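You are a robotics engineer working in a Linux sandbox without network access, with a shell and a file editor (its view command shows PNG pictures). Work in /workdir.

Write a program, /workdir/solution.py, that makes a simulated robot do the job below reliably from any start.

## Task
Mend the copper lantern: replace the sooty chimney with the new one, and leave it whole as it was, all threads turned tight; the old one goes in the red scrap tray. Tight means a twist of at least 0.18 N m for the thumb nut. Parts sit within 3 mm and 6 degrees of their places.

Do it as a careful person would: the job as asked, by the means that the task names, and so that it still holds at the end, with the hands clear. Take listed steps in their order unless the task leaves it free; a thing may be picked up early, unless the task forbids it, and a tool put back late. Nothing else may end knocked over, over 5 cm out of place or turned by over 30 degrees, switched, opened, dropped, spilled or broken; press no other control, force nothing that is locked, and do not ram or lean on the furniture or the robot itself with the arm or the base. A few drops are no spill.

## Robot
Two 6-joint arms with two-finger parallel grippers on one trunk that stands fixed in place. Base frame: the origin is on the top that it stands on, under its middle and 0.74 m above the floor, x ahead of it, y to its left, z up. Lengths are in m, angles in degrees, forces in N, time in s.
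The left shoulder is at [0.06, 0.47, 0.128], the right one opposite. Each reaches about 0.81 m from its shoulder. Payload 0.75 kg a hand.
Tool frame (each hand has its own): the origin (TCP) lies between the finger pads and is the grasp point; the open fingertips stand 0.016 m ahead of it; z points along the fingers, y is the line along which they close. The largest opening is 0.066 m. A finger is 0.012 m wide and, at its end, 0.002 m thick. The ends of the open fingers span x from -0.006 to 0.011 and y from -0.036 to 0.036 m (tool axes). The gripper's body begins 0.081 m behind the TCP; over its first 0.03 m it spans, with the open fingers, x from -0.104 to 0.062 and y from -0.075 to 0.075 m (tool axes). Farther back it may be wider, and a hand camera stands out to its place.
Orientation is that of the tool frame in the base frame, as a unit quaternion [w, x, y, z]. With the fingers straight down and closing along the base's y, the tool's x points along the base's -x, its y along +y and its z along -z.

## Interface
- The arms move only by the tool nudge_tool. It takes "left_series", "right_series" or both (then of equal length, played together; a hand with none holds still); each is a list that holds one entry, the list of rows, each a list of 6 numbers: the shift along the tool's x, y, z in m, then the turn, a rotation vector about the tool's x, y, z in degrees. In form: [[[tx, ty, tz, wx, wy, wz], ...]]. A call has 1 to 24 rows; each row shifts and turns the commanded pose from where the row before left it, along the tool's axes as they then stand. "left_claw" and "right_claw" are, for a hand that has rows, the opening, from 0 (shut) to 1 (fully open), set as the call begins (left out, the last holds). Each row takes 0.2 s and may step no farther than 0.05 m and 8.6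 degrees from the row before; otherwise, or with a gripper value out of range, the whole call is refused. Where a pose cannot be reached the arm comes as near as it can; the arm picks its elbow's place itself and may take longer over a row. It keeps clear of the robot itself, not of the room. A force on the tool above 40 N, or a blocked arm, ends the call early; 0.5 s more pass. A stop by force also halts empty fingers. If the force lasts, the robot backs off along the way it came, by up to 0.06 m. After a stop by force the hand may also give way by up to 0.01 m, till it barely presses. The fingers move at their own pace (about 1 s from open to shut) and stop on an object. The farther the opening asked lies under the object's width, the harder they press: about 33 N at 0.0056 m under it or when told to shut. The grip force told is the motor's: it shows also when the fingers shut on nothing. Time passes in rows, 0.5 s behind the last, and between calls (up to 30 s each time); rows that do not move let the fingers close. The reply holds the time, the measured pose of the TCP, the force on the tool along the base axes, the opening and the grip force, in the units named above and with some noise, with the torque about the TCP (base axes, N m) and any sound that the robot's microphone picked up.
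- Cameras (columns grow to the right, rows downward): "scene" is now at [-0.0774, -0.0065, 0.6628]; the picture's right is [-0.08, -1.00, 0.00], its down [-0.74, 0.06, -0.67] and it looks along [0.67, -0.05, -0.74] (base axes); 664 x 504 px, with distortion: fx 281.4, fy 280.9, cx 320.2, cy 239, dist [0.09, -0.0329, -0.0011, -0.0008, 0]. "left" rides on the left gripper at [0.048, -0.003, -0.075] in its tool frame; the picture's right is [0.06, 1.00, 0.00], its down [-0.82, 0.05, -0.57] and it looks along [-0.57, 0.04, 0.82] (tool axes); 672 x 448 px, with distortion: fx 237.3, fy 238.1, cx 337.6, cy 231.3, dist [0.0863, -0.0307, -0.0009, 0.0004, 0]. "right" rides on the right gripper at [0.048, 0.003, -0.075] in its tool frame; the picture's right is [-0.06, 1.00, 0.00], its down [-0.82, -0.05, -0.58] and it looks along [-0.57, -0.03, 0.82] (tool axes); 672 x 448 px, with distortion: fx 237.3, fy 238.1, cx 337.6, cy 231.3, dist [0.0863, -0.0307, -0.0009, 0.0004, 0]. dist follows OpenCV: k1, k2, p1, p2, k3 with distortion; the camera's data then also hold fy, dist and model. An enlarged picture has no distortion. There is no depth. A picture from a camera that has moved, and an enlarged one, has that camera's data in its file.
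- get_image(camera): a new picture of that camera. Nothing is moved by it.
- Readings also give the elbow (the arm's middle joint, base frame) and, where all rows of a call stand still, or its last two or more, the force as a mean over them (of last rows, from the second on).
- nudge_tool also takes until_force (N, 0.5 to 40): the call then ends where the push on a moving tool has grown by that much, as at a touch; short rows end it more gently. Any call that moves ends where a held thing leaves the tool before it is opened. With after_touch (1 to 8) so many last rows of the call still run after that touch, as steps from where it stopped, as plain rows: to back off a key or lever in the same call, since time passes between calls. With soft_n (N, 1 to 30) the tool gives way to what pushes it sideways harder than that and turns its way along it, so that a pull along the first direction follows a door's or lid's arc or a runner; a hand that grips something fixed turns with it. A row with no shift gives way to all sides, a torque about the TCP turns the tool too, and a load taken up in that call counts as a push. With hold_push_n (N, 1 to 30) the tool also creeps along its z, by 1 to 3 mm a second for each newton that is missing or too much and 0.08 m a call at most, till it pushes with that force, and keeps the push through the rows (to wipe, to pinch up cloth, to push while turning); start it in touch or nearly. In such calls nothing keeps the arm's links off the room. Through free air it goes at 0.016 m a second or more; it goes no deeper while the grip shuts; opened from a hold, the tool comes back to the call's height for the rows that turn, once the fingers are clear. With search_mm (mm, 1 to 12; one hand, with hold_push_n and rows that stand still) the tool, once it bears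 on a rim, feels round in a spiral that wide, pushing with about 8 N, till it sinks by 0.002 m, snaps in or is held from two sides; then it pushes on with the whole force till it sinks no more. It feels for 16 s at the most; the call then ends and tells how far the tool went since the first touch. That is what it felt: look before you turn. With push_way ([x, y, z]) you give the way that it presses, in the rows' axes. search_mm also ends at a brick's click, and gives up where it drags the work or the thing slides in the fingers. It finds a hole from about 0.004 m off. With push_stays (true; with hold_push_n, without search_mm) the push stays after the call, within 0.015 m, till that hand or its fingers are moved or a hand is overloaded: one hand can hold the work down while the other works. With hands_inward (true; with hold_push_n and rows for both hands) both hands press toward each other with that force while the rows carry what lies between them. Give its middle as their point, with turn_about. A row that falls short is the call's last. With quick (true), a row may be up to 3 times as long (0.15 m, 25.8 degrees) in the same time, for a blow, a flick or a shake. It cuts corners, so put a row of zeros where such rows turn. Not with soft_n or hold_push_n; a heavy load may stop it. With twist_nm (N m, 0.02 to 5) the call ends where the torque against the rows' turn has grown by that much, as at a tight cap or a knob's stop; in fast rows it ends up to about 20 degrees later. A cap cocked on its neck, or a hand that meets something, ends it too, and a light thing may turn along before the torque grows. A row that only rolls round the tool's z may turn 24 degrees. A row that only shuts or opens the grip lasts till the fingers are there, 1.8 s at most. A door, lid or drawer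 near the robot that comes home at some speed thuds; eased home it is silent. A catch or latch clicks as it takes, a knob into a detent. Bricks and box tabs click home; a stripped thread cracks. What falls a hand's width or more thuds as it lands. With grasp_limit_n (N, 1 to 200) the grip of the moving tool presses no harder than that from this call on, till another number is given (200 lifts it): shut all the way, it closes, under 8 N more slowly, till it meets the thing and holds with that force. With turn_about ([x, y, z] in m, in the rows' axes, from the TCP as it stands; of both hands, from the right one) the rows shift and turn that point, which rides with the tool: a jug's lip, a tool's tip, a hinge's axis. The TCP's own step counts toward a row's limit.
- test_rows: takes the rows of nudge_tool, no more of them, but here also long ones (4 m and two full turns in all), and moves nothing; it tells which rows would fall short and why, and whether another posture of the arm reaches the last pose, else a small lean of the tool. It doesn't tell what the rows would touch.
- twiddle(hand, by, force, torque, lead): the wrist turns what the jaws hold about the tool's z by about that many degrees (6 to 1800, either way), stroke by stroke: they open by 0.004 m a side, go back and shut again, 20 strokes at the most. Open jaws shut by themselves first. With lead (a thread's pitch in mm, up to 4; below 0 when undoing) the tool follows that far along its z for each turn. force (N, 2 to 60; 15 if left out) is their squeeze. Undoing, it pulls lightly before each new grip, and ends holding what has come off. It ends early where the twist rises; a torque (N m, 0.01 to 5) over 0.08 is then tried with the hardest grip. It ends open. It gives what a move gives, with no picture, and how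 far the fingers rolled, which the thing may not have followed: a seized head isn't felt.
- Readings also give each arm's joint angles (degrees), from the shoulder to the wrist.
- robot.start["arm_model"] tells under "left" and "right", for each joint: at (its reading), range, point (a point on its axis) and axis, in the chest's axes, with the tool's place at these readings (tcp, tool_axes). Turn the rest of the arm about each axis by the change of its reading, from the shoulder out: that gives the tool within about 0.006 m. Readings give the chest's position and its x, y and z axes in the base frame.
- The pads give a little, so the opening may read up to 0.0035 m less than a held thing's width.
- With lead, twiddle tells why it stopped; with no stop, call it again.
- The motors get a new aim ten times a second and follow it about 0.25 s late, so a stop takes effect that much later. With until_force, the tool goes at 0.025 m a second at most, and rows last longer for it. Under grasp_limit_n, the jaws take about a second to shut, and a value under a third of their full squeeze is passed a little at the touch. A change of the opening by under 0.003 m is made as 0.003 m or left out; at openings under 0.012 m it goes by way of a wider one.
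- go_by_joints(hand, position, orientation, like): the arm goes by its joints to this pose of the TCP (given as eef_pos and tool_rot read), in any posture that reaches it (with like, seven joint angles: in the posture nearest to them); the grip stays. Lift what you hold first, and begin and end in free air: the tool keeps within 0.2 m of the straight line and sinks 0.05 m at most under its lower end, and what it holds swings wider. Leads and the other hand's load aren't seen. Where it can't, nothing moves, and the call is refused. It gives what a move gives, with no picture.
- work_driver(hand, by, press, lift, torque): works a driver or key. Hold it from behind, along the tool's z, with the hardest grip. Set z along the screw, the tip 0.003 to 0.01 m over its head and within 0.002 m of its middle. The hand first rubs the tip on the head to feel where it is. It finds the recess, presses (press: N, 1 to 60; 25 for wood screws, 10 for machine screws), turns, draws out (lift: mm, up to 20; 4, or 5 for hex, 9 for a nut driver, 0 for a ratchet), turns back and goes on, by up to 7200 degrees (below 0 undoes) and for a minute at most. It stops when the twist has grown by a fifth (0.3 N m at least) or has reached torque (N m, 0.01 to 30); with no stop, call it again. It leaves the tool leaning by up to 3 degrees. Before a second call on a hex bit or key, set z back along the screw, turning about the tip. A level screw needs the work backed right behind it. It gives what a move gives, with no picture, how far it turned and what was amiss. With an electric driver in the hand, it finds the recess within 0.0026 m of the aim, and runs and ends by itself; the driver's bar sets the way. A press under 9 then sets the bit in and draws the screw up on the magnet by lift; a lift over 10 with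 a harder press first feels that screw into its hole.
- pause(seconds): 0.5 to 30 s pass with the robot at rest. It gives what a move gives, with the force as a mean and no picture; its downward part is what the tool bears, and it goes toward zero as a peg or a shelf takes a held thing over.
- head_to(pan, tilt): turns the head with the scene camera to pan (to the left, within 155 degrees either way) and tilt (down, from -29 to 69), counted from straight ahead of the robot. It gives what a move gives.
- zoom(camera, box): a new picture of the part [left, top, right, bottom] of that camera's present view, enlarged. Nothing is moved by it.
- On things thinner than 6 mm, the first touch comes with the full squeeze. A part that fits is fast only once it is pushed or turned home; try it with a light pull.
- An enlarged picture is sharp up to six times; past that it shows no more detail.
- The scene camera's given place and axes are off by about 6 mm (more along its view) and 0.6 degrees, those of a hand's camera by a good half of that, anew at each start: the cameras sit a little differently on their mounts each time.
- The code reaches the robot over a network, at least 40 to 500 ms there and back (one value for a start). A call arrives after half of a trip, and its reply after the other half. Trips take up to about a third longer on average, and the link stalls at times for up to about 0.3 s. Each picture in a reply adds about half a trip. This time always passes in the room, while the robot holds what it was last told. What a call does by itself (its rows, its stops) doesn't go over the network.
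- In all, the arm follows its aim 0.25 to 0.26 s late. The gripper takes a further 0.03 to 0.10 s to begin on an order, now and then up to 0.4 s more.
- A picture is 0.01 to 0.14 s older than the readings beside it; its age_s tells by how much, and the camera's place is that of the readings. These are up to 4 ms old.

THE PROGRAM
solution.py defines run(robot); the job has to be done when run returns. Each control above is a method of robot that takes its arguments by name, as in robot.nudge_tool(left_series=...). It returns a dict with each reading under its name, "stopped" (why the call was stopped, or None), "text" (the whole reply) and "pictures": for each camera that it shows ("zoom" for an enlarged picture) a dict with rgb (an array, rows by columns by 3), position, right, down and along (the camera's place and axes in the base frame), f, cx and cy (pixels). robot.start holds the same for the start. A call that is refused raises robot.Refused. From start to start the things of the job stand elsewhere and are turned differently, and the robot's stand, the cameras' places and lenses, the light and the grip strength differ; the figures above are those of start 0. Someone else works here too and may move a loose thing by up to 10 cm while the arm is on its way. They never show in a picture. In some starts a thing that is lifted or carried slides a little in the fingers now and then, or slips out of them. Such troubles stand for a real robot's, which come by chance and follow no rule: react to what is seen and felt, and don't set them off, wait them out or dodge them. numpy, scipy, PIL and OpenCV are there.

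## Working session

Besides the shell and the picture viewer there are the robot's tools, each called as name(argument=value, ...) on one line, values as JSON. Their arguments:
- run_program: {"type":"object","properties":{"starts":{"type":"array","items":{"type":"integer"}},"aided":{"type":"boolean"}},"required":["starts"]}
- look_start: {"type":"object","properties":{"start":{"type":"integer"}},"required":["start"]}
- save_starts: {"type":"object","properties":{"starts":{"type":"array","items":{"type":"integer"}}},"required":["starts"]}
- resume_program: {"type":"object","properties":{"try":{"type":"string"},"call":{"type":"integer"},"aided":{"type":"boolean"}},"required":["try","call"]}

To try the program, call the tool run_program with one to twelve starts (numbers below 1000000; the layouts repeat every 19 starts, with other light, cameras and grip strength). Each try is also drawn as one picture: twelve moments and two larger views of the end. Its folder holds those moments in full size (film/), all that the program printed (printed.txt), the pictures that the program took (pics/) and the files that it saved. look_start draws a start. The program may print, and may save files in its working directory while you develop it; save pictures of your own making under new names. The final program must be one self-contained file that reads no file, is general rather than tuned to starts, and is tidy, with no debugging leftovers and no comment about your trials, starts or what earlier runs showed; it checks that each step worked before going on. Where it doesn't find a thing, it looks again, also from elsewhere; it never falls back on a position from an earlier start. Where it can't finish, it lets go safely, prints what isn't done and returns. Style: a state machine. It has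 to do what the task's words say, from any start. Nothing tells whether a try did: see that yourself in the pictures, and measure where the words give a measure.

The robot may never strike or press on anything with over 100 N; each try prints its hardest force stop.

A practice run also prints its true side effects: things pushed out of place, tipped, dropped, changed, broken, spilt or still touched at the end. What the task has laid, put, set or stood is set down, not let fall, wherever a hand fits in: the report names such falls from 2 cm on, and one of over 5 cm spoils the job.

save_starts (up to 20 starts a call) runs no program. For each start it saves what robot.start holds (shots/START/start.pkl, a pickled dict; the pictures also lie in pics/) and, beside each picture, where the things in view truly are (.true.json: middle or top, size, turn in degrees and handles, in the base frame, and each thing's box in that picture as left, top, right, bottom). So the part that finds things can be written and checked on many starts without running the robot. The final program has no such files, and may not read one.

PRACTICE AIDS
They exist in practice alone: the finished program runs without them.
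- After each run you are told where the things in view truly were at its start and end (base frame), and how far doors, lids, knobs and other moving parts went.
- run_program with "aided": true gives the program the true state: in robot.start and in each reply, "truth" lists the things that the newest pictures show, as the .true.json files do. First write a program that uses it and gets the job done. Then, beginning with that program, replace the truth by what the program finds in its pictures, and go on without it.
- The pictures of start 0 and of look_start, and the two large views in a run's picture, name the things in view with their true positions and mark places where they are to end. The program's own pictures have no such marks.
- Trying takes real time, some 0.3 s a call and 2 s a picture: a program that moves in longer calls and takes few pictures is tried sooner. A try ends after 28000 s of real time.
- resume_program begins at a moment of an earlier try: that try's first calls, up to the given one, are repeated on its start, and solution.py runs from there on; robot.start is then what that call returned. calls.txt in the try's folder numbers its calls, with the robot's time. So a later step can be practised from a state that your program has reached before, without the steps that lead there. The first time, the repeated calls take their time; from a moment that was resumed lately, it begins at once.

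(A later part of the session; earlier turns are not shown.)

```bash
cd /workdir; ls; ls runs | tail -5; wc -l src/*.py dev/*.py; cat src/a_geom.py src/b_shapes.py
```

```text
dev
last.sh
mont.py
pics
runs
shots
solution.py
src
start0
t.py
tab.py
v
015_start6
016_start6
017_start6
018_start4
019_start4
   74 src/a_geom.py
  113 src/b_shapes.py
  148 src/c_vision.py
  199 src/d_arm.py
   69 src/e_world.py
  268 src/f_hand.py
   40 dev/bundle.py
   29 dev/dv.py
   56 dev/exp.py
   42 dev/fit_all.py
   22 dev/fit_foot.py
   76 dev/h.py
   43 dev/ident.py
   56 dev/kin.py
   13 dev/plot.py
   29 dev/rec.py
 1277 total
import cv2
import numpy as np
from scipy.spatial import ConvexHull
from scipy.spatial.transform import Rotation

MM = 0.001
DEG = np.pi / 180
UP = np.array([0.0, 0.0, 1.0])


# ----------------------------------------------------------------------------
# Poses (4 x 4 matrices; m and radians)
# ----------------------------------------------------------------------------

def rot(vector):
    return cv2.Rodrigues(np.array(vector, float))[0]


def rotvec(matrix):
    return Rotation.from_matrix(matrix[:3, :3]).as_rotvec()


def pose(place=(0, 0, 0), axes=None):
    T = np.eye(4)
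    T[:3, 3] = place
    if axes is not None:
        T[:3, :3] = axes[:3, :3]
    return T


def inv(T):
    return pose(-T[:3, :3].T @ T[:3, 3], T[:3, :3].T)


def apply(T, points):
    return np.asarray(points, float) @ T[:3, :3].T + T[:3, 3]


def shifted(T, by):
    return pose(T[:3, 3] + by, T)


def norm(vector):
    return float(np.linalg.norm(vector))


def unit(vectors):
    return vectors / np.maximum(np.linalg.norm(vectors, axis=-1, keepdims=True), 1e-12)


def wrap(angle, period=2 * np.pi):
    return (angle + period / 2) % period - period / 2


def bearing(vector):
    return float(np.arctan2(vector[1], vector[0]))


def tilt(T):
    return float(np.arccos(np.clip(T[2, 2], -1, 1)))


def upright(place, yaw=0.0):
    return pose(place, rot(UP * yaw))


def fingers_down(yaw, lean=0.0):
    """Tool axes with the camera facing along yaw and the fingers leaning that way from straight down."""
    return rot(UP * yaw) @ rot([0, -lean, 0]) @ np.diag([-1.0, 1.0, -1.0])


def gap(start, end):
    """The shift and the turn, in the base's axes, that lead from one pose to another."""
    return np.r_[end[:3, 3] - start[:3, 3], rotvec(end[:3, :3] @ start[:3, :3].T)]
from a_geom import *
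# ----------------------------------------------------------------------------
# Shapes of the things (mm; each has its origin in the middle of its underside)
# ----------------------------------------------------------------------------

FAR = 0.04


def circle(radius, z, x=0.0, sides=32):
    a = np.arange(sides) * 2 * np.pi / sides
    return np.stack([x + radius * np.cos(a), radius * np.sin(a), np.full(sides, float(z))], 1)


def rim(radius, z, x=0.0, sides=32, facing=UP):
    points = circle(radius, z, x, sides)
    return np.vstack([points, points[:1]]), facing


def lathe(profile, x=0.0, sides=32):
    return np.vstack([circle(radius, z, x, sides) for radius, z in profile])


def block(length, width, bottom, top, x=0.0, y=0.0):
    return np.array([[x + i * length / 2, y + j * width / 2, z] for i in (-1, 1) for j in (-1, 1) for z in (bottom, top)])


def hoop(radius, wire, z):
    section = circle(wire, 0, radius, 10)
    cuts = [section @ rot([0, k * np.pi / 6, 0]).T + [0, 0, z] for k in range(13)]
    return [np.vstack(pair) for pair in zip(cuts, cuts[1:])]


class Shape:
    """Convex solids, lines on their faces (each with its face's normal), and masks: solids without useful edges."""

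    def __init__(self, solids, lines=(), masks=(), clear=False, crease=40):
        self.hulls, edges = [], []
        for k, points in enumerate([*solids, *masks]):
            hull = ConvexHull(points * MM)
            middle = hull.points.mean(0)
            planes = hull.equations[np.unique(hull.equations.round(5), axis=0, return_index=True)[1]]
            self.hulls.append((middle, np.linalg.norm(hull.points - middle, axis=1).max(), planes))
            for i, neighbours in enumerate(hull.neighbors):
                for j in neighbours[neighbours > i]:
                    n0, n1 = hull.equations[i, :3], hull.equations[j, :3]
                    if n0 @ n1 < 0.99999:
                        a, b = np.intersect1d(hull.simplices[i], hull.simplices[j])
                        shown = k < len(solids)
                        edges.append((hull.points[a], hull.points[b], n0 * shown, n1 * shown, n0 @ n1 < np.cos(crease * DEG)))
        for points, normal in lines:
            edges += [(a * MM, b * MM, normal, normal, True) for a, b in zip(points, points[1:])]
        self.a, self.b, self.n0, self.n1, self.sharp = (np.array(column) for column in zip(*edges))
        self.clear = clear
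        points = np.vstack([np.linspace(a, b, int(norm(b - a) / (5 * MM)) + 2) for a, b in zip(self.a, self.b)])
        points = points[np.argsort(-np.linalg.norm(points - points.mean(0), axis=1))]
        self.top = points[:, 2].max()
        self.middle = (points.min(0) + points.max(0)) / 2
        self.radius = np.linalg.norm(points - self.middle, axis=1).max()
        self.points = points[np.unique((points / (5 * MM)).round(), axis=0, return_index=True)[1]]

    def distance(self, points):
        """How far, at least, the nearest of these points lies outside the shape."""
        least = FAR
        for middle, radius, planes in self.hulls:
            near = points[np.linalg.norm(points - middle, axis=1) < radius + least]
            if len(near):
                least = min(least, (near @ planes[:, :3].T + planes[:, 3]).max(1).min())
        return least

    def outline(self, eye):
        """The ends of the edges that show from eye (in the shape's frame)."""
        front0 = np.einsum("ij,ij->i", self.n0, eye - self.a) > 0
        front1 = np.einsum("ij,ij->i", self.n1, eye - self.a) > 0
        shown = (front0 != front1) | (self.sharp & (front0 | self.clear))
        return self.a[shown], self.b[shown]

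    def hides(self, eye, points, grow):
        """Which of the points lie behind this shape, grown by that much."""
        hidden = np.zeros(len(points), bool)
        rays = points - eye
        ways = unit(rays)
        for middle, radius, planes in self.hulls:
            near = np.flatnonzero(np.linalg.norm(np.cross(ways, middle - eye), axis=1) < radius + 2 * abs(grow))
            height = planes[:, :3] @ eye + planes[:, 3] - grow
            rate = rays[near] @ planes[:, :3].T
            at = -height / np.where(np.abs(rate) < 1e-12, 1e-12, rate)
            enters = np.where(rate < 0, at, 0).max(1, initial=0)
            leaves = np.where(rate >= 0, at, 1).min(1, initial=1)
            hidden[near[enters < leaves]] = True
        return hidden


ROD_X = 50
FOOT = Shape([lathe([(65, 0), (66, 4), (62.7, 30), (58.1, 38)], sides=48), lathe([(22.2, 38), (22.2, 48)])]
             + [lathe([(2.7, 38), (2.87, 176.8), (2.2, 178)], x, 16) for x in (-ROD_X, ROD_X)],
             [rim(17.7, 48)], [lathe([(7, 38), (7, 48), (3, 58)], sides=8)], crease=45)
CHIMNEY = Shape([lathe([(15.05, 0), (15.15, 72)])], [rim(12.3, 72)])
GLOBE = Shape([lathe([(28.4, 0), (28.4, 90)])], [rim(24, 90)])
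COWL = Shape([lathe([(29.5, 6), (29.5, 9), (21.9, 11.9)], sides=40),
              lathe([(21.9, 11.9), (22, 29.3), (19, 37), (3, 40)], sides=40)], [], [lathe([(22.5, 0), (22.5, 6)], sides=16)])
YOKE = Shape([np.vstack([block(124, 19.9, 0.5, 4.5), block(123, 18.9, 0, 5)])],
             [rim(3.6, 5, x, 20) for x in (-ROD_X, ROD_X)], hoop(12.5, 3.3, 20), crease=60)
NUT = Shape([lathe([(6.5, 0), (6.5, 5)], sides=12), lathe([(13, 5), (13, 15)], sides=12)], [rim(3.2, 15, sides=12)])

FINGER_EDGE = np.array([[12.7, 10.9, -5], [8.4, 1.6, 16], [8.4, -0.15, 16], [-1.5, -0.15, 16], [-16.6, 4.2, -26]])
FINGER_BODY = [np.vstack([FINGER_EDGE, [[-1.5, 1.6, 16], [16, 3, -20], [16, 18, -20], [-28, 7, -58], [-28, 36, -58], [16, 7, -58], [16, 36, -58]]]),
               np.array([[x, y, z] for x, z in ((16, -20), (25, -28), (31, -42), (30, -66), (0, -66)) for y in (4, 36)], float)]
FINGER_EDGES = {side: Shape([], [(FINGER_EDGE * [1, side, 1], np.array([1.0, 0, 0]))]) for side in (-1, 1)}
FINGERS = {side: Shape([points * [1, side, 1] for points in FINGER_BODY]) for side in (-1, 1)}
PALM = Shape([block(72, 150, -111, -81), block(104, 56, -135, -81, -52), block(30, 28, -110, -66, 47), block(70, 66, -225, -111)])
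FOREARM = Shape([block(50, 56, 0, 320), block(72, 48, 190, 270, 11)])
TRAY = Shape([block(130, 100, 0, 4)] + [block(3, 100, 0, 25, x) for x in (-63.5, 63.5)] + [block(130, 3, 0, 25, 0, y) for y in (-48.5, 48.5)])
MAST = Shape([lathe([(55, 0), (55, 60)], sides=12), lathe([(35, 60), (35, 600)], sides=8)])
```

```bash
cd /workdir; cat src/c_vision.py src/d_arm.py
```

```text
from b_shapes import *
# ----------------------------------------------------------------------------
# Seeing: shapes are fitted to the edges in a picture
# ----------------------------------------------------------------------------

class View:
    """A picture without distortion, and the pose of its camera (x right, y down, z along)."""

    def __init__(self, picture):
        rgb = np.ascontiguousarray(picture["rgb"], np.uint8)
        self.f, self.centre = float(picture["f"]), np.array([picture["cx"], picture["cy"]], float)
        if picture.get("dist") is not None:
            lens = np.array([[self.f, 0, self.centre[0]], [0, picture["fy"], self.centre[1]], [0, 0, 1]])
            plain = lens.copy()
            plain[1, 1] = self.f
            rgb = cv2.undistort(rgb, lens, np.array(picture["dist"], float), None, plain)
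        axes = np.array([picture["right"], picture["down"], picture["along"]], float).T
        self.pose = pose(picture["position"], Rotation.from_matrix(axes).as_matrix())
        self.rgb = rgb
        self.size = np.array(rgb.shape[1::-1])
        level = np.log(cv2.GaussianBlur(rgb.astype(np.float32), (0, 0), 0.9) + 20)
        r, g, b = cv2.split(level)
        self.tones = cv2.merge([(r + g + b) / 3, 1.5 * (r - g), (r + g) / 2 - b])

    def project(self, points):
        local = apply(inv(self.pose), points)
        return self.f * local[..., :2] / np.maximum(local[..., 2:], 1e-4) + self.centre

    def on_level(self, pixels, z):
        """Where the rays through these pixels meet the level plane at height z."""
        flat = (np.asarray(pixels, float) - self.centre) / self.f
        rays = np.concatenate([flat, np.ones(flat.shape[:-1] + (1,))], -1) @ self.pose[:3, :3].T
        return self.pose[:3, 3] + rays * (z - self.pose[2, 3]) / np.minimum(rays[..., 2:], -1e-3)

    def edge_points(self, things, others=(), spacing=5.0, border=4):
        """Points on the visible edges of things, a list of (shape, pose), with the edges' directions."""
        eye = self.pose[:3, 3]
        points, ways = [], []
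        for shape, T in things:
            a, b = (apply(T, ends) for ends in shape.outline(apply(inv(T), eye)))
            length = np.minimum(np.linalg.norm(self.project(a) - self.project(b), axis=1), 1500)
            total = np.cumsum(length)
            marks = np.arange(spacing / 2, total[-1] if len(total) else 0, spacing)
            k = np.searchsorted(total, marks)
            points.append(b[k] + (a[k] - b[k]) * ((total[k] - marks) / length[k])[:, None])
            ways.append(unit(b[k] - a[k]))
        points, ways = np.vstack(points), np.vstack(ways)
        pixels = self.project(points)
        keep = np.all((pixels > border) & (pixels < self.size - 1 - border), 1)
        points, ways = points[keep], ways[keep]
        for group, grow in ((things, -0.1 * MM), (others, 0.7 * MM)):
            for shape, T in group:
                if not shape.clear:
                    keep = ~shape.hides(apply(inv(T), eye), apply(inv(T), points), grow)
                    points, ways = points[keep], ways[keep]
        return points, ways

    def normals(self, points, ways):
        pixels = self.project(points)
        along = unit(self.project(points + 0.1 * MM * ways) - pixels)
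        return pixels, along[:, ::-1] * [1, -1]

    def steps_across(self, pixels, normals, reach):
        """For each pixel, the offsets along its normal and the strengths of the tone steps there."""
        offsets = np.arange(-reach - 2, reach + 3, dtype=float)
        grid = pixels[:, None] + normals[:, None] * offsets[None, :, None]
        side = (normals[:, ::-1] * [1, -1])[:, None]
        tones = sum(cv2.remap(self.tones, (grid + k * side).astype(np.float32), None, cv2.INTER_LINEAR,
                              borderMode=cv2.BORDER_REPLICATE) for k in (-2, 0, 2)) / 3
        slope = np.linalg.norm(tones[:, 2:] - tones[:, :-2], axis=2) / 2
        before, here, after = slope[:, :-2], slope[:, 1:-1], slope[:, 2:]
        peak = (here >= before) & (here > after) & (here > 0.012)
        fine = np.clip(0.5 * (before - after) / np.minimum(before - 2 * here + after, -1e-9), -0.5, 0.5)
        return offsets[2:-2] + fine, np.where(peak, here / (here + 0.03), 0)

    def best_shifts(self, pixels, normals, reach, count):
        """The shifts in the picture, up to reach pixels, that lay these edge pixels best on the picture's edges."""
        scale = int(np.clip(reach // 20, 2, 4))
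        small = cv2.resize(self.tones, None, fx=1 / scale, fy=1 / scale, interpolation=cv2.INTER_AREA)
        gx, gy = cv2.Sobel(small, -1, 1, 0, scale=1 / 8), cv2.Sobel(small, -1, 0, 1, scale=1 / 8)
        xx, yy, xy = (gx * gx).sum(2), (gy * gy).sum(2), (gx * gy).sum(2)
        field = cv2.GaussianBlur(cv2.merge([xx - yy, 2 * xy]) / (xx + yy + 0.03 ** 2)[..., None], (0, 0), 1.0)
        r = int(reach // scale) + 1
        field = np.pad(field, ((r, r), (r, r), (0, 0)))
        score = np.zeros((2 * r + 1, 2 * r + 1), np.float32)
        cells = np.clip(((pixels + 0.5) // scale).astype(int), 0, np.array(small.shape[1::-1]) - 1)
        for (u, v), (nx, ny) in zip(cells, normals):
            patch = field[v:v + 2 * r + 1, u:u + 2 * r + 1]
            score += patch[..., 0] * (nx * nx - ny * ny) + patch[..., 1] * (2 * nx * ny)
        peaks = np.argwhere(score >= cv2.dilate(score, np.ones((5, 5))))
        peaks = peaks[np.argsort(-score[peaks[:, 0], peaks[:, 1]])[:count]]
        return (peaks[:, ::-1] - r) * float(scale)

    def refine(self, things, others, frame, spread, move, widths):
        """Improves move, a shift and turn of things in the axes of frame; gives it with the share of edges met."""
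        share, count = 0.0, 0
        for width in widths:
            M = frame @ pose(move[:3], rot(move[3:])) @ inv(frame)
            points, ways = self.edge_points([(shape, M @ T) for shape, T in things], others)
            count = len(points)
            if count < 12:
                return move, 0.0, count
            pixels, normals = self.normals(points, ways)
            offsets, strength = self.steps_across(pixels, normals, int(2.5 * width + 1))
            rate = self.rates(apply(inv(M @ frame), points), frame, move)
            rate = np.einsum("ik,ikj->ij", normals, rate)
            step = np.zeros(6)
            for sigma in width * np.array([1.0, 0.85, 0.7, 0.6]):
                likely = strength * np.exp(-0.5 * ((offsets - (rate @ step)[:, None]) / sigma) ** 2)
                total = likely.sum(1) + 1e-9
                aim = (likely * offsets).sum(1) / total
                weight = total / (total + 0.15) / (2 * sigma) ** 2
                normal = rate.T @ (rate * weight[:, None]) + np.diag(spread ** -2.0)
                step = np.linalg.solve(normal, rate.T @ (weight * aim) - move * spread ** -2.0)
            move = move + step
            miss = (offsets - (rate @ step)[:, None]) / 1.5
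            share = float((np.minimum(strength / 0.45, 1) * np.exp(-0.5 * miss ** 2)).max(1).mean())
        return move, share, count

    def rates(self, local, frame, move):
        """How the pixels of these points change with each of the six numbers of move."""
        def pixels(m):
            return self.project(apply(frame @ pose(m[:3], rot(m[3:])), local))
        now = pixels(move)
        return np.stack([(pixels(move + 1e-5 * e) - now) / 1e-5 for e in np.eye(6)], -1)

    def fit(self, things, others, frame, spread, search=0.0, guesses=3):
        """Moves things as one body onto the picture's edges.

        spread is how far they may shift along (m) and turn about (rad) the axes of frame; search is how far
        off (m) they may be across the view. Gives the motion and the share of their edges that were found.
        """
        spread = np.maximum(np.array(spread, float), 1e-6)
        starts = [np.zeros(6)]
        points, ways = self.edge_points(things, others)
        if len(points) < 12:
            return np.eye(4), 0.0
        if search:
            depth = np.median(apply(inv(self.pose), points)[:, 2])
            rate = self.rates(apply(inv(frame), points), frame, starts[0]).reshape(-1, 6)
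            normal = rate.T @ rate / len(points) + np.diag(spread ** -2.0) * 25
            for shift in self.best_shifts(*self.normals(points, ways), min(search * self.f / depth, 250), guesses):
                if norm(shift) > 4:
                    starts.append(np.linalg.solve(normal, rate.T @ np.tile(shift, len(points)) / len(points)))
        tries = [self.refine(things, others, frame, spread, move, (7, 4, 2.5, 1.6)) for move in starts]
        move = max(tries, key=lambda t: t[1] * min(1.0, 1.5 * t[2] / len(points)))[0]
        move, share, _ = self.refine(things, others, frame, spread, move, (2.0, 1.3, 1.1))
        return frame @ pose(move[:3], rot(move[3:])) @ inv(frame), share
from c_vision import *
# ----------------------------------------------------------------------------
# The arms
# ----------------------------------------------------------------------------

JOINTS = [0, 1, 3, 4, 5, 6]
WIDEST = 66 * MM
LEAST_ELBOW = 20 * DEG


class Trouble(Exception):
    """A step did not work out."""


class Chain:
    """The kinematics of one arm."""

    def __init__(self, start, name):
        model, chest = start["arm_model"][name], np.array(start["chest position"])
        self.rest = np.radians(model["at"])[JOINTS]
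        self.low, self.high = (np.radians(model["range"])[JOINTS] + [2 * DEG, -2 * DEG]).T
        self.low[2] = LEAST_ELBOW
        self.points = np.array(model["point"])[JOINTS] + chest
        self.axes = unit(np.array(model["axis"])[JOINTS])
        self.tool = pose(model["tcp"] + chest, Rotation.from_matrix(np.array(model["tool_axes"]).T).as_matrix())
        self.shoulder, elbow, wrist = self.points[[1, 2, 4]]
        self.lengths = norm(elbow - self.shoulder), norm(wrist - elbow)
        self.wrist = apply(inv(self.tool), wrist)
        self.zero = self.rest[:3] - self.angles_to(wrist)

    def angles_to(self, wrist):
        way, (a, b) = wrist - self.shoulder, self.lengths
        d = norm(way)
        return np.array([self.axes[0, 2] * bearing(way),
                         np.arccos(way[2] / d) - np.arccos((a * a + d * d - b * b) / (2 * a * d)),
                         np.arccos((d * d - a * a - b * b) / (2 * a * b))])

    def links(self, joints):
        """The tool's pose, and a point on each joint's axis and its direction."""
        T, points, axes = np.eye(4), [], []
        for point, axis, angle in zip(self.points, self.axes, joints - self.rest):
            points.append(apply(T, point))
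            axes.append(T[:3, :3] @ axis)
            turn = rot(axis * angle)
            T = T @ pose(point - turn @ point, turn)
        return T @ self.tool, np.array(points), np.array(axes)

    def forward(self, joints):
        return self.links(joints)[0]

    def jacobian(self, joints):
        T, points, axes = self.links(joints)
        return np.vstack([np.cross(axes, T[:3, 3] - points).T, axes.T])

    def spare_reach(self, target):
        return sum(self.lengths) - norm(apply(target, self.wrist) - self.shoulder)

    def inverse(self, target):
        """The joints that reach the target, elbow up, or None."""
        if not 0 < self.spare_reach(target) < 0.45:
            return None
        joints = np.r_[self.zero + self.angles_to(apply(target, self.wrist)), 0, 0, 0]
        straight, _, axes = self.links(joints)
        signs = np.sign(np.einsum("ij,ji->i", axes[3:], straight[:3, [2, 1, 2]]))
        joints[3:] = signs * Rotation.from_matrix(straight[:3, :3].T @ target[:3, :3]).as_euler("ZYZ")
        joints += np.linalg.lstsq(self.jacobian(joints), gap(self.forward(joints), target), rcond=1e-3)[0]
        return joints if np.all((joints > self.low) & (joints < self.high)) else None


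class Arm:
    """Drives one arm. Each joint rests within its play of aim + sag; both are learnt as it moves."""

    def __init__(self, robot, name):
        self.robot, self.name = robot, name
        self.chain = Chain(robot.start, name)
        self.take(robot.start)
        self.aim = self.joints.copy()
        self.sag = np.radians([0, 0.9, -0.3, 0, 0.2, 0])
        self.play = np.radians([0.3, 0.5, 0.25, 0.1, 0.1, 0.25])
        self.rise, self.skew = 0.0, np.eye(3)

    def take(self, reply):
        self.reply = reply
        joints = np.radians(reply[self.name + "_joint angles"])[JOINTS]
        miss = reply[self.name + "_eef_pos"] - self.chain.forward(joints)[:3, 3]
        rate = self.chain.jacobian(joints)[:3]
        self.joints = joints + rate.T @ np.linalg.solve(rate @ rate.T + 0.005 * np.eye(3), miss)
        self.read = self.chain.forward(self.joints)
        self.width = reply[self.name + "_grip_width"]
        self.force = np.array(reply[self.name + "_contact_force"])
        self.torque = np.array(reply[self.name + "_wrist_torque"])

    @property
    def tool(self):
        """The tool's pose as read, with the errors in height and tilt that the camera has shown taken out."""
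        return pose(self.read[:3, 3] + self.rise * UP, self.skew @ self.read[:3, :3])

    def as_read(self, tool):
        return pose(tool[:3, 3] - self.rise * UP, self.skew.T @ tool[:3, :3])

    def joints_for(self, tool):
        joints = self.chain.inverse(self.as_read(tool))
        if joints is None:
            raise Trouble("a pose is out of reach")
        return joints

    def send(self, aims, opening=None, **options):
        """Commands these joint angles, one row each."""
        if opening is not None:
            options[self.name + "_claw"] = float(np.clip(opening / WIDEST, 0, 1))
        for first in range(0, len(aims), 24):
            batch = [self.aim] + list(aims[first:first + 24])
            poses = [self.chain.forward(joints) for joints in batch]
            steps = [inv(a) @ b for a, b in zip(poses, poses[1:])]
            options[self.name + "_series"] = [[np.r_[step[:3, 3], rotvec(step) / DEG].tolist() for step in steps]]
            self.take(self.robot.nudge_tool(**options))
            self.aim = batch[-1]
            if self.reply["stopped"]:
                self.aim = self.joints.copy()
                raise Trouble(self.reply["stopped"])
            if "out of reach" in self.reply["text"]:
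                self.aim = self.joints - self.sag
                raise Trouble("the arm fell short of a pose")

    def learn(self, before):
        moved, lag = self.joints - before, self.joints - self.aim
        share = 0.0 if abs(moved).max() > 5 * DEG else 0.35
        for j in range(6):
            way = np.sign(moved[j]) if abs(moved[j]) > 0.12 * DEG else np.sign(self.sag[j] - lag[j])
            extra = way * (self.sag[j] - lag[j]) - self.play[j]
            if abs(moved[j]) > 0.12 * DEG or extra > 0:
                self.sag[j] -= 0.7 * (1 - share) * way * extra
                self.play[j] = np.clip(self.play[j] + 0.7 * share * extra, 0, 2 * DEG)

    def follow(self, track, **options):
        """Leads the joints along a track of close postures, each aimed at from the far side of its play."""
        before = last = self.joints
        aims = [self.aim]
        for joints in track:
            way = np.sign(joints - last)
            aims.append(np.where(abs(joints - last) > 1e-6, joints - self.sag + way * self.play, aims[-1]))
            last = joints
        self.send(aims[1:], **options)
        self.learn(before)

    def sweep(self, joints, speed=0.035, **options):
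        """Goes to a posture, all joints together."""
        way = joints - self.joints
        rates = [self.chain.jacobian(self.joints + part * way) @ way for part in np.linspace(0, 1, 5)]
        rows = max(max(norm(rate[:3]) / speed, norm(rate[3:]) / (6.5 * DEG)) for rate in rates)
        self.follow([self.joints + part * way for part in eased(rows)], **options)

    def glide(self, target, speed=0.012, **options):
        """Goes to a pose in a straight line."""
        start = self.tool
        way = gap(start, target)
        rows = max(norm(way[:3]) / speed, norm(way[3:]) / (5 * DEG))
        self.follow([self.joints_for(pose(start[:3, 3] + part * way[:3], rot(part * way[3:]) @ start[:3, :3]))
                     for part in eased(rows)], **options)

    def inch(self, target):
        """One small move toward the target, leaving alone the joints that need not move."""
        weights = np.array([1 / (0.2 * MM)] * 2 + [1 / (0.4 * MM)] + [1 / (0.5 * DEG)] * 3)
        jacobian = weights[:, None] * self.chain.jacobian(self.joints)
        miss = weights * gap(self.read, self.as_read(target))
        free = np.ones(6, bool)
        for _ in range(2):
            step, part = np.zeros(6), jacobian[:, free]
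            step[free] = np.linalg.solve(part.T @ part + np.eye(free.sum()) / (1.5 * DEG) ** 2, part.T @ miss)
            free &= np.abs(step) > 0.03 * DEG
        aim = np.where(step != 0, self.joints + step - self.sag + np.sign(step) * self.play, self.aim)
        self.send([self.aim + 0.7 * (aim - self.aim), aim])

    def settle(self, target, across=0.6 * MM, along=1.0 * MM, tries=8):
        """Closes in on a pose in free air, to within these distances across and along the vertical."""
        for _ in range(tries):
            miss = gap(self.tool, target)
            if norm(miss[:2]) < across and abs(miss[2]) < along and norm(miss[3:]) < 0.8 * DEG:
                return
            before = self.joints
            if norm(miss[:3]) > 6 * MM or norm(miss[3:]) > 3 * DEG:
                self.glide(target)
            else:
                self.inch(target)
                self.learn(before)

    def relax(self, rows=2, **options):
        """Stays, with each joint's aim in the middle of its play so that the tool presses on nothing."""
        self.send([self.joints - self.sag] * rows, **options)

    def roll(self, angle, rate=20 * DEG, **options):
        count = int(np.ceil(abs(angle) / rate))
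        self.send([self.aim + np.eye(6)[5] * angle * (k + 1) / count for k in range(count)], **options)


def eased(rows):
    """Shares of a way that takes about that many rows at full speed, starting and ending gently."""
    speeds = np.r_[0.4, np.ones(max(int(np.ceil(rows - 1)), 0)), 0.5, 0.15]
    return np.cumsum(speeds) / speeds.sum()
```

```bash
cd /workdir; cat src/e_world.py src/f_hand.py
```

```text
from d_arm import *
# ----------------------------------------------------------------------------
# What is where
# ----------------------------------------------------------------------------

BOARD_TOP = 10 * MM
PINCH = pose([3 * MM, 0, 14 * MM])


class Part:
    """A thing on the board. A lantern part has a seat on the foot and is gripped grip mm above its underside;
    it must rise by lift mm to come clear of its seat."""

    def __init__(self, name, shape, seat=(0, 0), grip=0, width=0, lift=0, squeeze=15, round_=True):
        self.name, self.shape, self.squeeze, self.round = name, shape, squeeze, round_
        self.seat = pose([seat[0] * MM, 0, seat[1] * MM])
        self.grip, self.width, self.lift = grip * MM, width * MM, lift * MM
        self.base, self.local = None, None

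    @property
    def pose(self):
        return self.local if self.base is None else self.base.pose @ self.local

    def put(self, local, base=None):
        """Notes that the part has this pose on base (the foot, the tray or a hand) or stands free."""
        self.local, self.base = local, base

    def grasp(self, yaw, lean):
        """The tool's pose in the part's frame."""
        return pose([0, 0, self.grip], fingers_down(yaw, lean)) @ inv(PINCH)

    @property
    def opening(self):
        return min(self.width + 13 * MM, WIDEST)


class World:
    def __init__(self):
        self.foot = Part("foot", FOOT, round_=False)
        self.tray = Part("tray", TRAY, round_=False)
        self.old = Part("sooty chimney", CHIMNEY, (0, 38), grip=56, width=30, lift=26)
        self.new = Part("new chimney", CHIMNEY, (0, 38), grip=56, width=30, lift=26)
        self.globe = Part("globe", GLOBE, (0, 38), grip=70, width=57, lift=72)
        self.cowl = Part("cowl", COWL, (0, 122), grip=22, width=42, lift=6)
        self.yoke = Part("yoke", YOKE, (0, 162), grip=3, width=20, lift=17, squeeze=25, round_=False)
        self.nuts = [Part("thumb nut", NUT, (x, 167), grip=6, width=25, lift=12, squeeze=25) for x in (-ROD_X, ROD_X)]
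        self.parts = [self.foot, self.tray, self.new, self.old, self.globe, self.cowl, self.yoke] + self.nuts
        for part in self.parts[3:]:
            part.put(part.seat, self.foot)

    def lantern(self):
        return [self.foot] + [part for part in self.parts if part.base is self.foot]

    def shapes(self, without=()):
        return [(part.shape, part.pose) for part in self.parts if part.local is not None and part not in without]


def clearance(movers, obstacles):
    """The least distance between two lists of (shape, pose), and from the first down to the board."""
    least = FAR
    for shape, T in movers:
        middle = apply(T, shape.middle)
        least = min(least, (shape.points @ T[2, :3]).min() + T[2, 3] - BOARD_TOP + 6 * MM)
        for other, U in obstacles:
            if norm(apply(U, other.middle) - middle) < shape.radius + other.radius + least:
                between = inv(U) @ T
                least = min(least, other.distance(apply(between, shape.points)),
                            shape.distance(apply(inv(between), other.points)))
    return least
from e_world import *
# ----------------------------------------------------------------------------
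# A hand: it looks, finds its way, picks and places
# ----------------------------------------------------------------------------

class Hand(Arm):
    def __init__(self, robot, name, world):
        super().__init__(robot, name)
        self.world, self.held, self.other = world, None, None
        self.lens = View(robot.start["pictures"][name])
        self.given = self.mount = inv(self.read) @ self.lens.pose

    @property
    def pose(self):
        return self.tool

    # Looking

    def fingers(self, tool, width, shapes=FINGERS):
        return [(shapes[side], tool @ pose([0, side * width / 2, 0])) for side in (-1, 1)]

    def picture(self, points, margin):
        """An enlarged picture that takes in these points."""
        self.lens.pose = self.tool @ self.mount
        points = np.vstack([points + margin * way for way in np.vstack([np.eye(3), -np.eye(3)])])
        pixels = (self.lens.project(points) - self.lens.centre) * 1.04 + self.lens.centre
        low = np.clip(pixels.min(0), [70, 0], self.lens.size - [190, 80])
        high = np.clip(pixels.max(0), low + [120, 80], self.lens.size - [70, 0])
        view = View(self.robot.zoom(camera=self.name, box=[int(x) for x in (*low, *high)])["pictures"]["zoom"])
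        view.given = view.pose
        view.pose = self.tool @ self.mount
        return view

    def calibrate(self):
        """Finds where the camera sits on the hand from the fingertips in its picture."""
        edges = self.fingers(self.tool, self.width, FINGER_EDGES)
        view = self.picture(np.vstack([apply(T, shape.points) for shape, T in edges]), 8 * MM)
        self.given = inv(self.read) @ view.given
        view.pose = self.tool @ self.given
        motion, share = view.fit(edges, [], self.tool, [4 * MM] * 3 + [0.3 * DEG] * 3, search=10 * MM)
        self.mount = inv(self.tool) @ inv(motion) @ view.pose
        return share

    def look(self, part, search=4 * MM):
        """Measures a standing part, the lantern if it stands in that, and what the hand holds."""
        world = self.world
        base = world.foot if part.base is world.foot else part
        group = world.lantern() if base is world.foot else [part]
        seen = group + [self.held] * (self.held is not None)
        view = self.picture(np.vstack([apply(p.pose, p.shape.points) for p in seen]), search + 4 * MM)
        if self.held:
            self.fit_held(view)
        group = [p for p in group if p.shape is not CHIMNEY or world.cowl not in group]
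        wide = search > 6 * MM
        self.fit_group(view, group, search, (-3 * DEG, 0, 3 * DEG) if wide and not base.round else (0,))
        share = self.fit_group(view, [p for p in group if p is base or not p.round], 2 * MM, (0,))
        if part is not base:
            T, own = self.fit_part(view, part, part.pose, [2 * MM, 2 * MM, 2 * MM, 0.5 * DEG, 0.5 * DEG, 5 * DEG], 5 * MM)
            part.put(inv(base.pose) @ T, base)
            share = min(share, own)
        if share < 0.5:
            raise Trouble(f"the {part.name} is not where it was")

    def fit_group(self, view, group, search, turns):
        """Fits parts as one body, trying several turns. Gives the share of their edges that were found."""
        others = self.world.shapes(without=group) + self.fingers(self.tool, self.width)
        tilt_by = (0.7 * DEG + search * 1.5) * (1 if group[0] is self.world.foot else 0.3)
        spread = [search, search, 1.5 * MM + search / 6, tilt_by, tilt_by, 1 * DEG + search * 4]
        if group[0].round:
            spread[5] = 5 * DEG if group[0].shape is NUT else 0
        frame = pose(np.mean([apply(p.pose, p.shape.middle) for p in group], 0))
        fits = []
        for turn in turns:
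            guess = frame @ upright([0, 0, 0], turn) @ inv(frame)
            motion, share = view.fit([(p.shape, guess @ p.pose) for p in group], others, frame, spread, search)
            fits.append((motion @ guess, share))
        motion, share = max(fits, key=lambda fit: fit[1])
        if share >= 0.4:
            self.adopt(group[0], motion)
            view.pose = self.tool @ self.mount
        return share

    def adopt(self, part, motion):
        """As the part stands level at a known height, the rest of its fitted motion is the hand's error."""
        fitted = motion @ part.pose
        level = upright([*fitted[:2, 3], part.pose[2, 3]], rotvec(motion)[2]) @ pose(axes=part.pose)
        tool = level @ inv(fitted) @ self.tool
        part.put(shifted(level, (self.tool[:3, 3] - tool[:3, 3]) * [1, 1, 0]))
        self.rise, self.skew = tool[2, 3] - self.read[2, 3], tool[:3, :3] @ self.read[:3, :3].T

    def fit_part(self, view, part, frame, spread, search=0.0):
        """Fits one part alone; a nut is tried at several turns. Gives its pose and the share of edges found."""
        others = self.world.shapes(without=[part]) + self.fingers(self.tool, self.width)
        fits = []
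        for turn in (0, 10, 20) if part.shape is NUT else (0,):
            guess = part.pose @ upright([0, 0, 0], turn * DEG)
            motion, share = view.fit([(part.shape, guess)], others, frame, spread, search)
            fits.append((motion @ guess, share))
        return max(fits, key=lambda fit: fit[1])

    def fit_held(self, view):
        part = self.held
        spread = [2 * MM, 0.5 * MM, 2 * MM, 1 * DEG, 3 * DEG, (5 if part.shape is NUT else 1) * DEG]
        T, self.held_share = self.fit_part(view, part, self.tool @ PINCH, spread, 3 * MM)
        part.put(inv(self.tool) @ T, self)

    # Finding its way

    def body(self, joints, width):
        read, points, axes = self.chain.links(joints)
        tool = pose(read[:3, 3] + self.rise * UP, self.skew @ read[:3, :3])
        along = unit(points[4] - points[2])
        forearm = pose(points[2], np.array([np.cross(axes[4], along), axes[4], along]).T)
        return [(PALM, tool), (FOREARM, forearm)] + self.fingers(tool, width)

    def obstacles(self, without=()):
        return self.world.shapes([self.held, *without]) + [(MAST, np.eye(4))] + self.other.body(self.other.joints, self.other.width)

    def room(self, joints, obstacles, width):
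        body = self.body(joints, width)
        if self.held:
            body.append((self.held.shape, body[0][1] @ self.held.local))
        return clearance(body, obstacles)

    def travel(self, target, opening=None):
        """Goes to a pose by a way that keeps clear of everything known."""
        start, end, obstacles = self.joints, self.joints_for(target), self.obstacles()
        width = max(self.width, opening or 0)
        levers = np.array([0.5, 0.5, 0.35, 0.2, 0.2, 0.08])
        rooms = [self.room(joints, obstacles, width) for joints in (start, end)]
        if rooms[1] < 2 * MM:
            raise Trouble("there is no room for the hand")

        def clear(a, b, wanted):
            length, gone = norm(levers * (b - a)), 0.0
            while gone < length:
                joints = a + (b - a) * gone / length
                needed = min([wanted] + [room - 1.5 * MM + 0.08 * norm(levers * (joints - tip))
                                         for room, tip in zip(rooms, (start, end))])
                room = self.room(joints, obstacles, width)
                if room < needed:
                    return False
                gone += max(room - needed, 6 * MM)
            return True

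        def stops(tool, joints):
            """The posture itself and others above and beside it."""
            out = unit((tool[:3, 3] - self.chain.shoulder) * [1, 1, 0])
            side = np.cross(UP, out)
            found = [joints]
            for up in (0.01, 0.04, 0.08, 0.13, 0.19, 0.25):
                for back, left in ((0, 0), (0.05, 0), (0.13, 0), (0.02, 0.06), (0.02, -0.06), (0.04, 0.13), (0.04, -0.13)):
                    place = tool[:3, 3] + up * UP - back * out + left * side
                    tries = (self.chain.inverse(pose(place, rot(-side * lean * DEG) @ tool[:3, :3])) for lean in (0, 12, 25))
                    found += [joints for joints in tries if joints is not None][:1]
            return found

        for wanted in (25 * MM, 14 * MM, 7 * MM):
            route = [end] if clear(start, end, wanted) else None
            if route is None:
                firsts = [joints for joints in stops(self.tool, start) if clear(start, joints, wanted)]
                lasts = [joints for joints in stops(target, end) if clear(end, joints, wanted)]
                routes = sorted(([a, b, end] for a in firsts for b in lasts),
                                key=lambda r: sum(norm(levers * (q - p)) for p, q in zip([start] + r, r)))
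                route = next((r for r in routes[::max(1, len(routes) // 80)] if clear(r[0], r[1], wanted)), None)
            if route:
                self.route = route, wanted, rooms
                for last, joints in zip([start] + route, route):
                    if joints is not last:
                        self.sweep(joints, opening=opening)
                return
        raise Trouble("no clear way")

    def stance(self, part, place, lean, lift):
        """The best yaw for gripping a part that stands at place with that lean, and what it costs."""
        obstacles = self.world.shapes(without=[part]) + [(MAST, np.eye(4))]
        outward = bearing(place[:3, 3] - self.chain.shoulder)
        options = []
        for yaw in np.arange(0, 360, 10 if part.round else 180) * DEG:
            tool = place @ part.grasp(yaw, lean)
            tools = [shifted(tool, 6 * MM * UP), shifted(tool, (lift + 10 * MM) * UP), self.hover(part, tool)]
            spare = min(self.chain.spare_reach(self.as_read(T)) for T in tools)
            turn = abs(wrap(bearing(np.cross(tool[:3, 1], UP)) - outward))
            if spare > 5 * MM and turn < 160 * DEG:
                options.append((0.2 * turn + 0.04 / (spare + 10 * MM), yaw, tools))
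        best = (np.inf, None)
        for cost, yaw, tools in sorted(options, key=lambda option: option[0]):
            if cost > best[0]:
                break
            postures = [self.chain.inverse(self.as_read(T)) for T in tools]
            if all(joints is not None for joints in postures):
                room = min(clearance(self.body(joints, part.opening), obstacles) for joints in postures)
                if room > 4 * MM:
                    best = min(best, (cost + max(0.0, 0.03 / room - 1.5), yaw))
        return best

    def hover(self, part, tool, above=15 * MM):
        """The pose behind a grasp in which the fingertips stand that far above the part."""
        return tool @ pose([0, 0, part.grip - part.shape.top - 2 * MM - above])

    # Picking and placing

    def creep(self, target, step=2.5 * MM, firm=3.5 * MM):
        """Inches up or down the vertical through the target. True if it got there, False if something bears."""
        way = np.sign(target[2, 3] - self.tool[2, 3])
        ahead = 0.0
        while way * (target[2, 3] - self.tool[2, 3]) > 0.8 * MM:
            before, height = self.joints, self.tool[2, 3]
            asked = ahead + min(step if ahead == 0 else step / 2, way * (target[2, 3] - height))
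            self.inch(pose([*target[:2, 3], height + way * asked], target))
            ahead = asked - way * (self.tool[2, 3] - height)
            if ahead < 0.5 * asked:
                self.learn(before)
                ahead = 0.0
            elif ahead > firm:
                return False
        return True

    def shut(self, part, squeeze=None):
        self.relax(opening=0, grasp_limit_n=squeeze or part.squeeze)
        if abs(self.width + 0.5 * MM - part.width) > 3 * MM:
            raise Trouble(f"the fingers missed the {part.name}")

    def pick(self, part, yaw, lean):
        anchor = part.base or part
        lift = part.lift if part.base is self.world.foot else 0.0

        def grasp():
            return part.pose @ part.grasp(yaw, lean)

        self.travel(self.hover(part, grasp()), part.opening)
        self.look(anchor, 20 * MM, 2 * DEG if anchor is self.world.foot else 0)
        self.settle(self.hover(part, grasp(), 3 * MM), 1.2 * MM, 2 * MM)
        self.look(anchor, 3 * MM, 0.5 * DEG if anchor is self.world.foot else 0)
        self.settle(grasp() @ pose([0, 0, -2 * MM]), 1.5 * MM, 3 * MM, 2)
        self.settle(grasp(), 0.8 * MM, 0.8 * MM, 5)
        self.shut(part)
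        part.put(inv(self.tool) @ part.pose, self)
        self.held, start = part, self.tool
        if lift and not self.creep(shifted(start, min(lift, 18 * MM) * UP), 3 * MM, 6 * MM):
            raise Trouble(f"the {part.name} does not come off")
        self.settle(shifted(start, (lift + 10 * MM) * UP), 3 * MM, 2 * MM, 3)

    def place(self, part, goal, yaw, base=None):
        """Sets the held part down at goal, a pose on base, with the hand turned by yaw in the goal's frame."""
        lift = part.lift if base is self.world.foot else 0.0

        def tool(height):
            grasp = inv(part.local)
            spin = yaw - bearing(np.cross(grasp[:3, 1], UP))
            spin -= 0 if part.round else wrap(spin, np.pi)
            return shifted((base.pose if base else np.eye(4)) @ goal @ upright([0, 0, 0], spin) @ grasp, height * UP)

        self.travel(tool(lift + 12 * MM))
        if base:
            self.look(base, 8 * MM, 1 * DEG)
            self.settle(tool(lift + 4 * MM), 1.2 * MM, 2 * MM)
            self.look(base, 3 * MM)
            self.settle(tool(lift + 2 * MM), 0.6 * MM, 1.5 * MM)
        self.creep(tool(-8 * MM))
        above = self.tool[2, 3] - tool(0)[2, 3]
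        place = part.pose
        self.relax()
        self.relax(opening=part.opening)
        self.held = None
        part.put(goal if base else upright([*place[:2, 3], goal[2, 3]], bearing(place[:3, 0])), base)
        self.glide(self.hover(part, self.tool))
        return above
```

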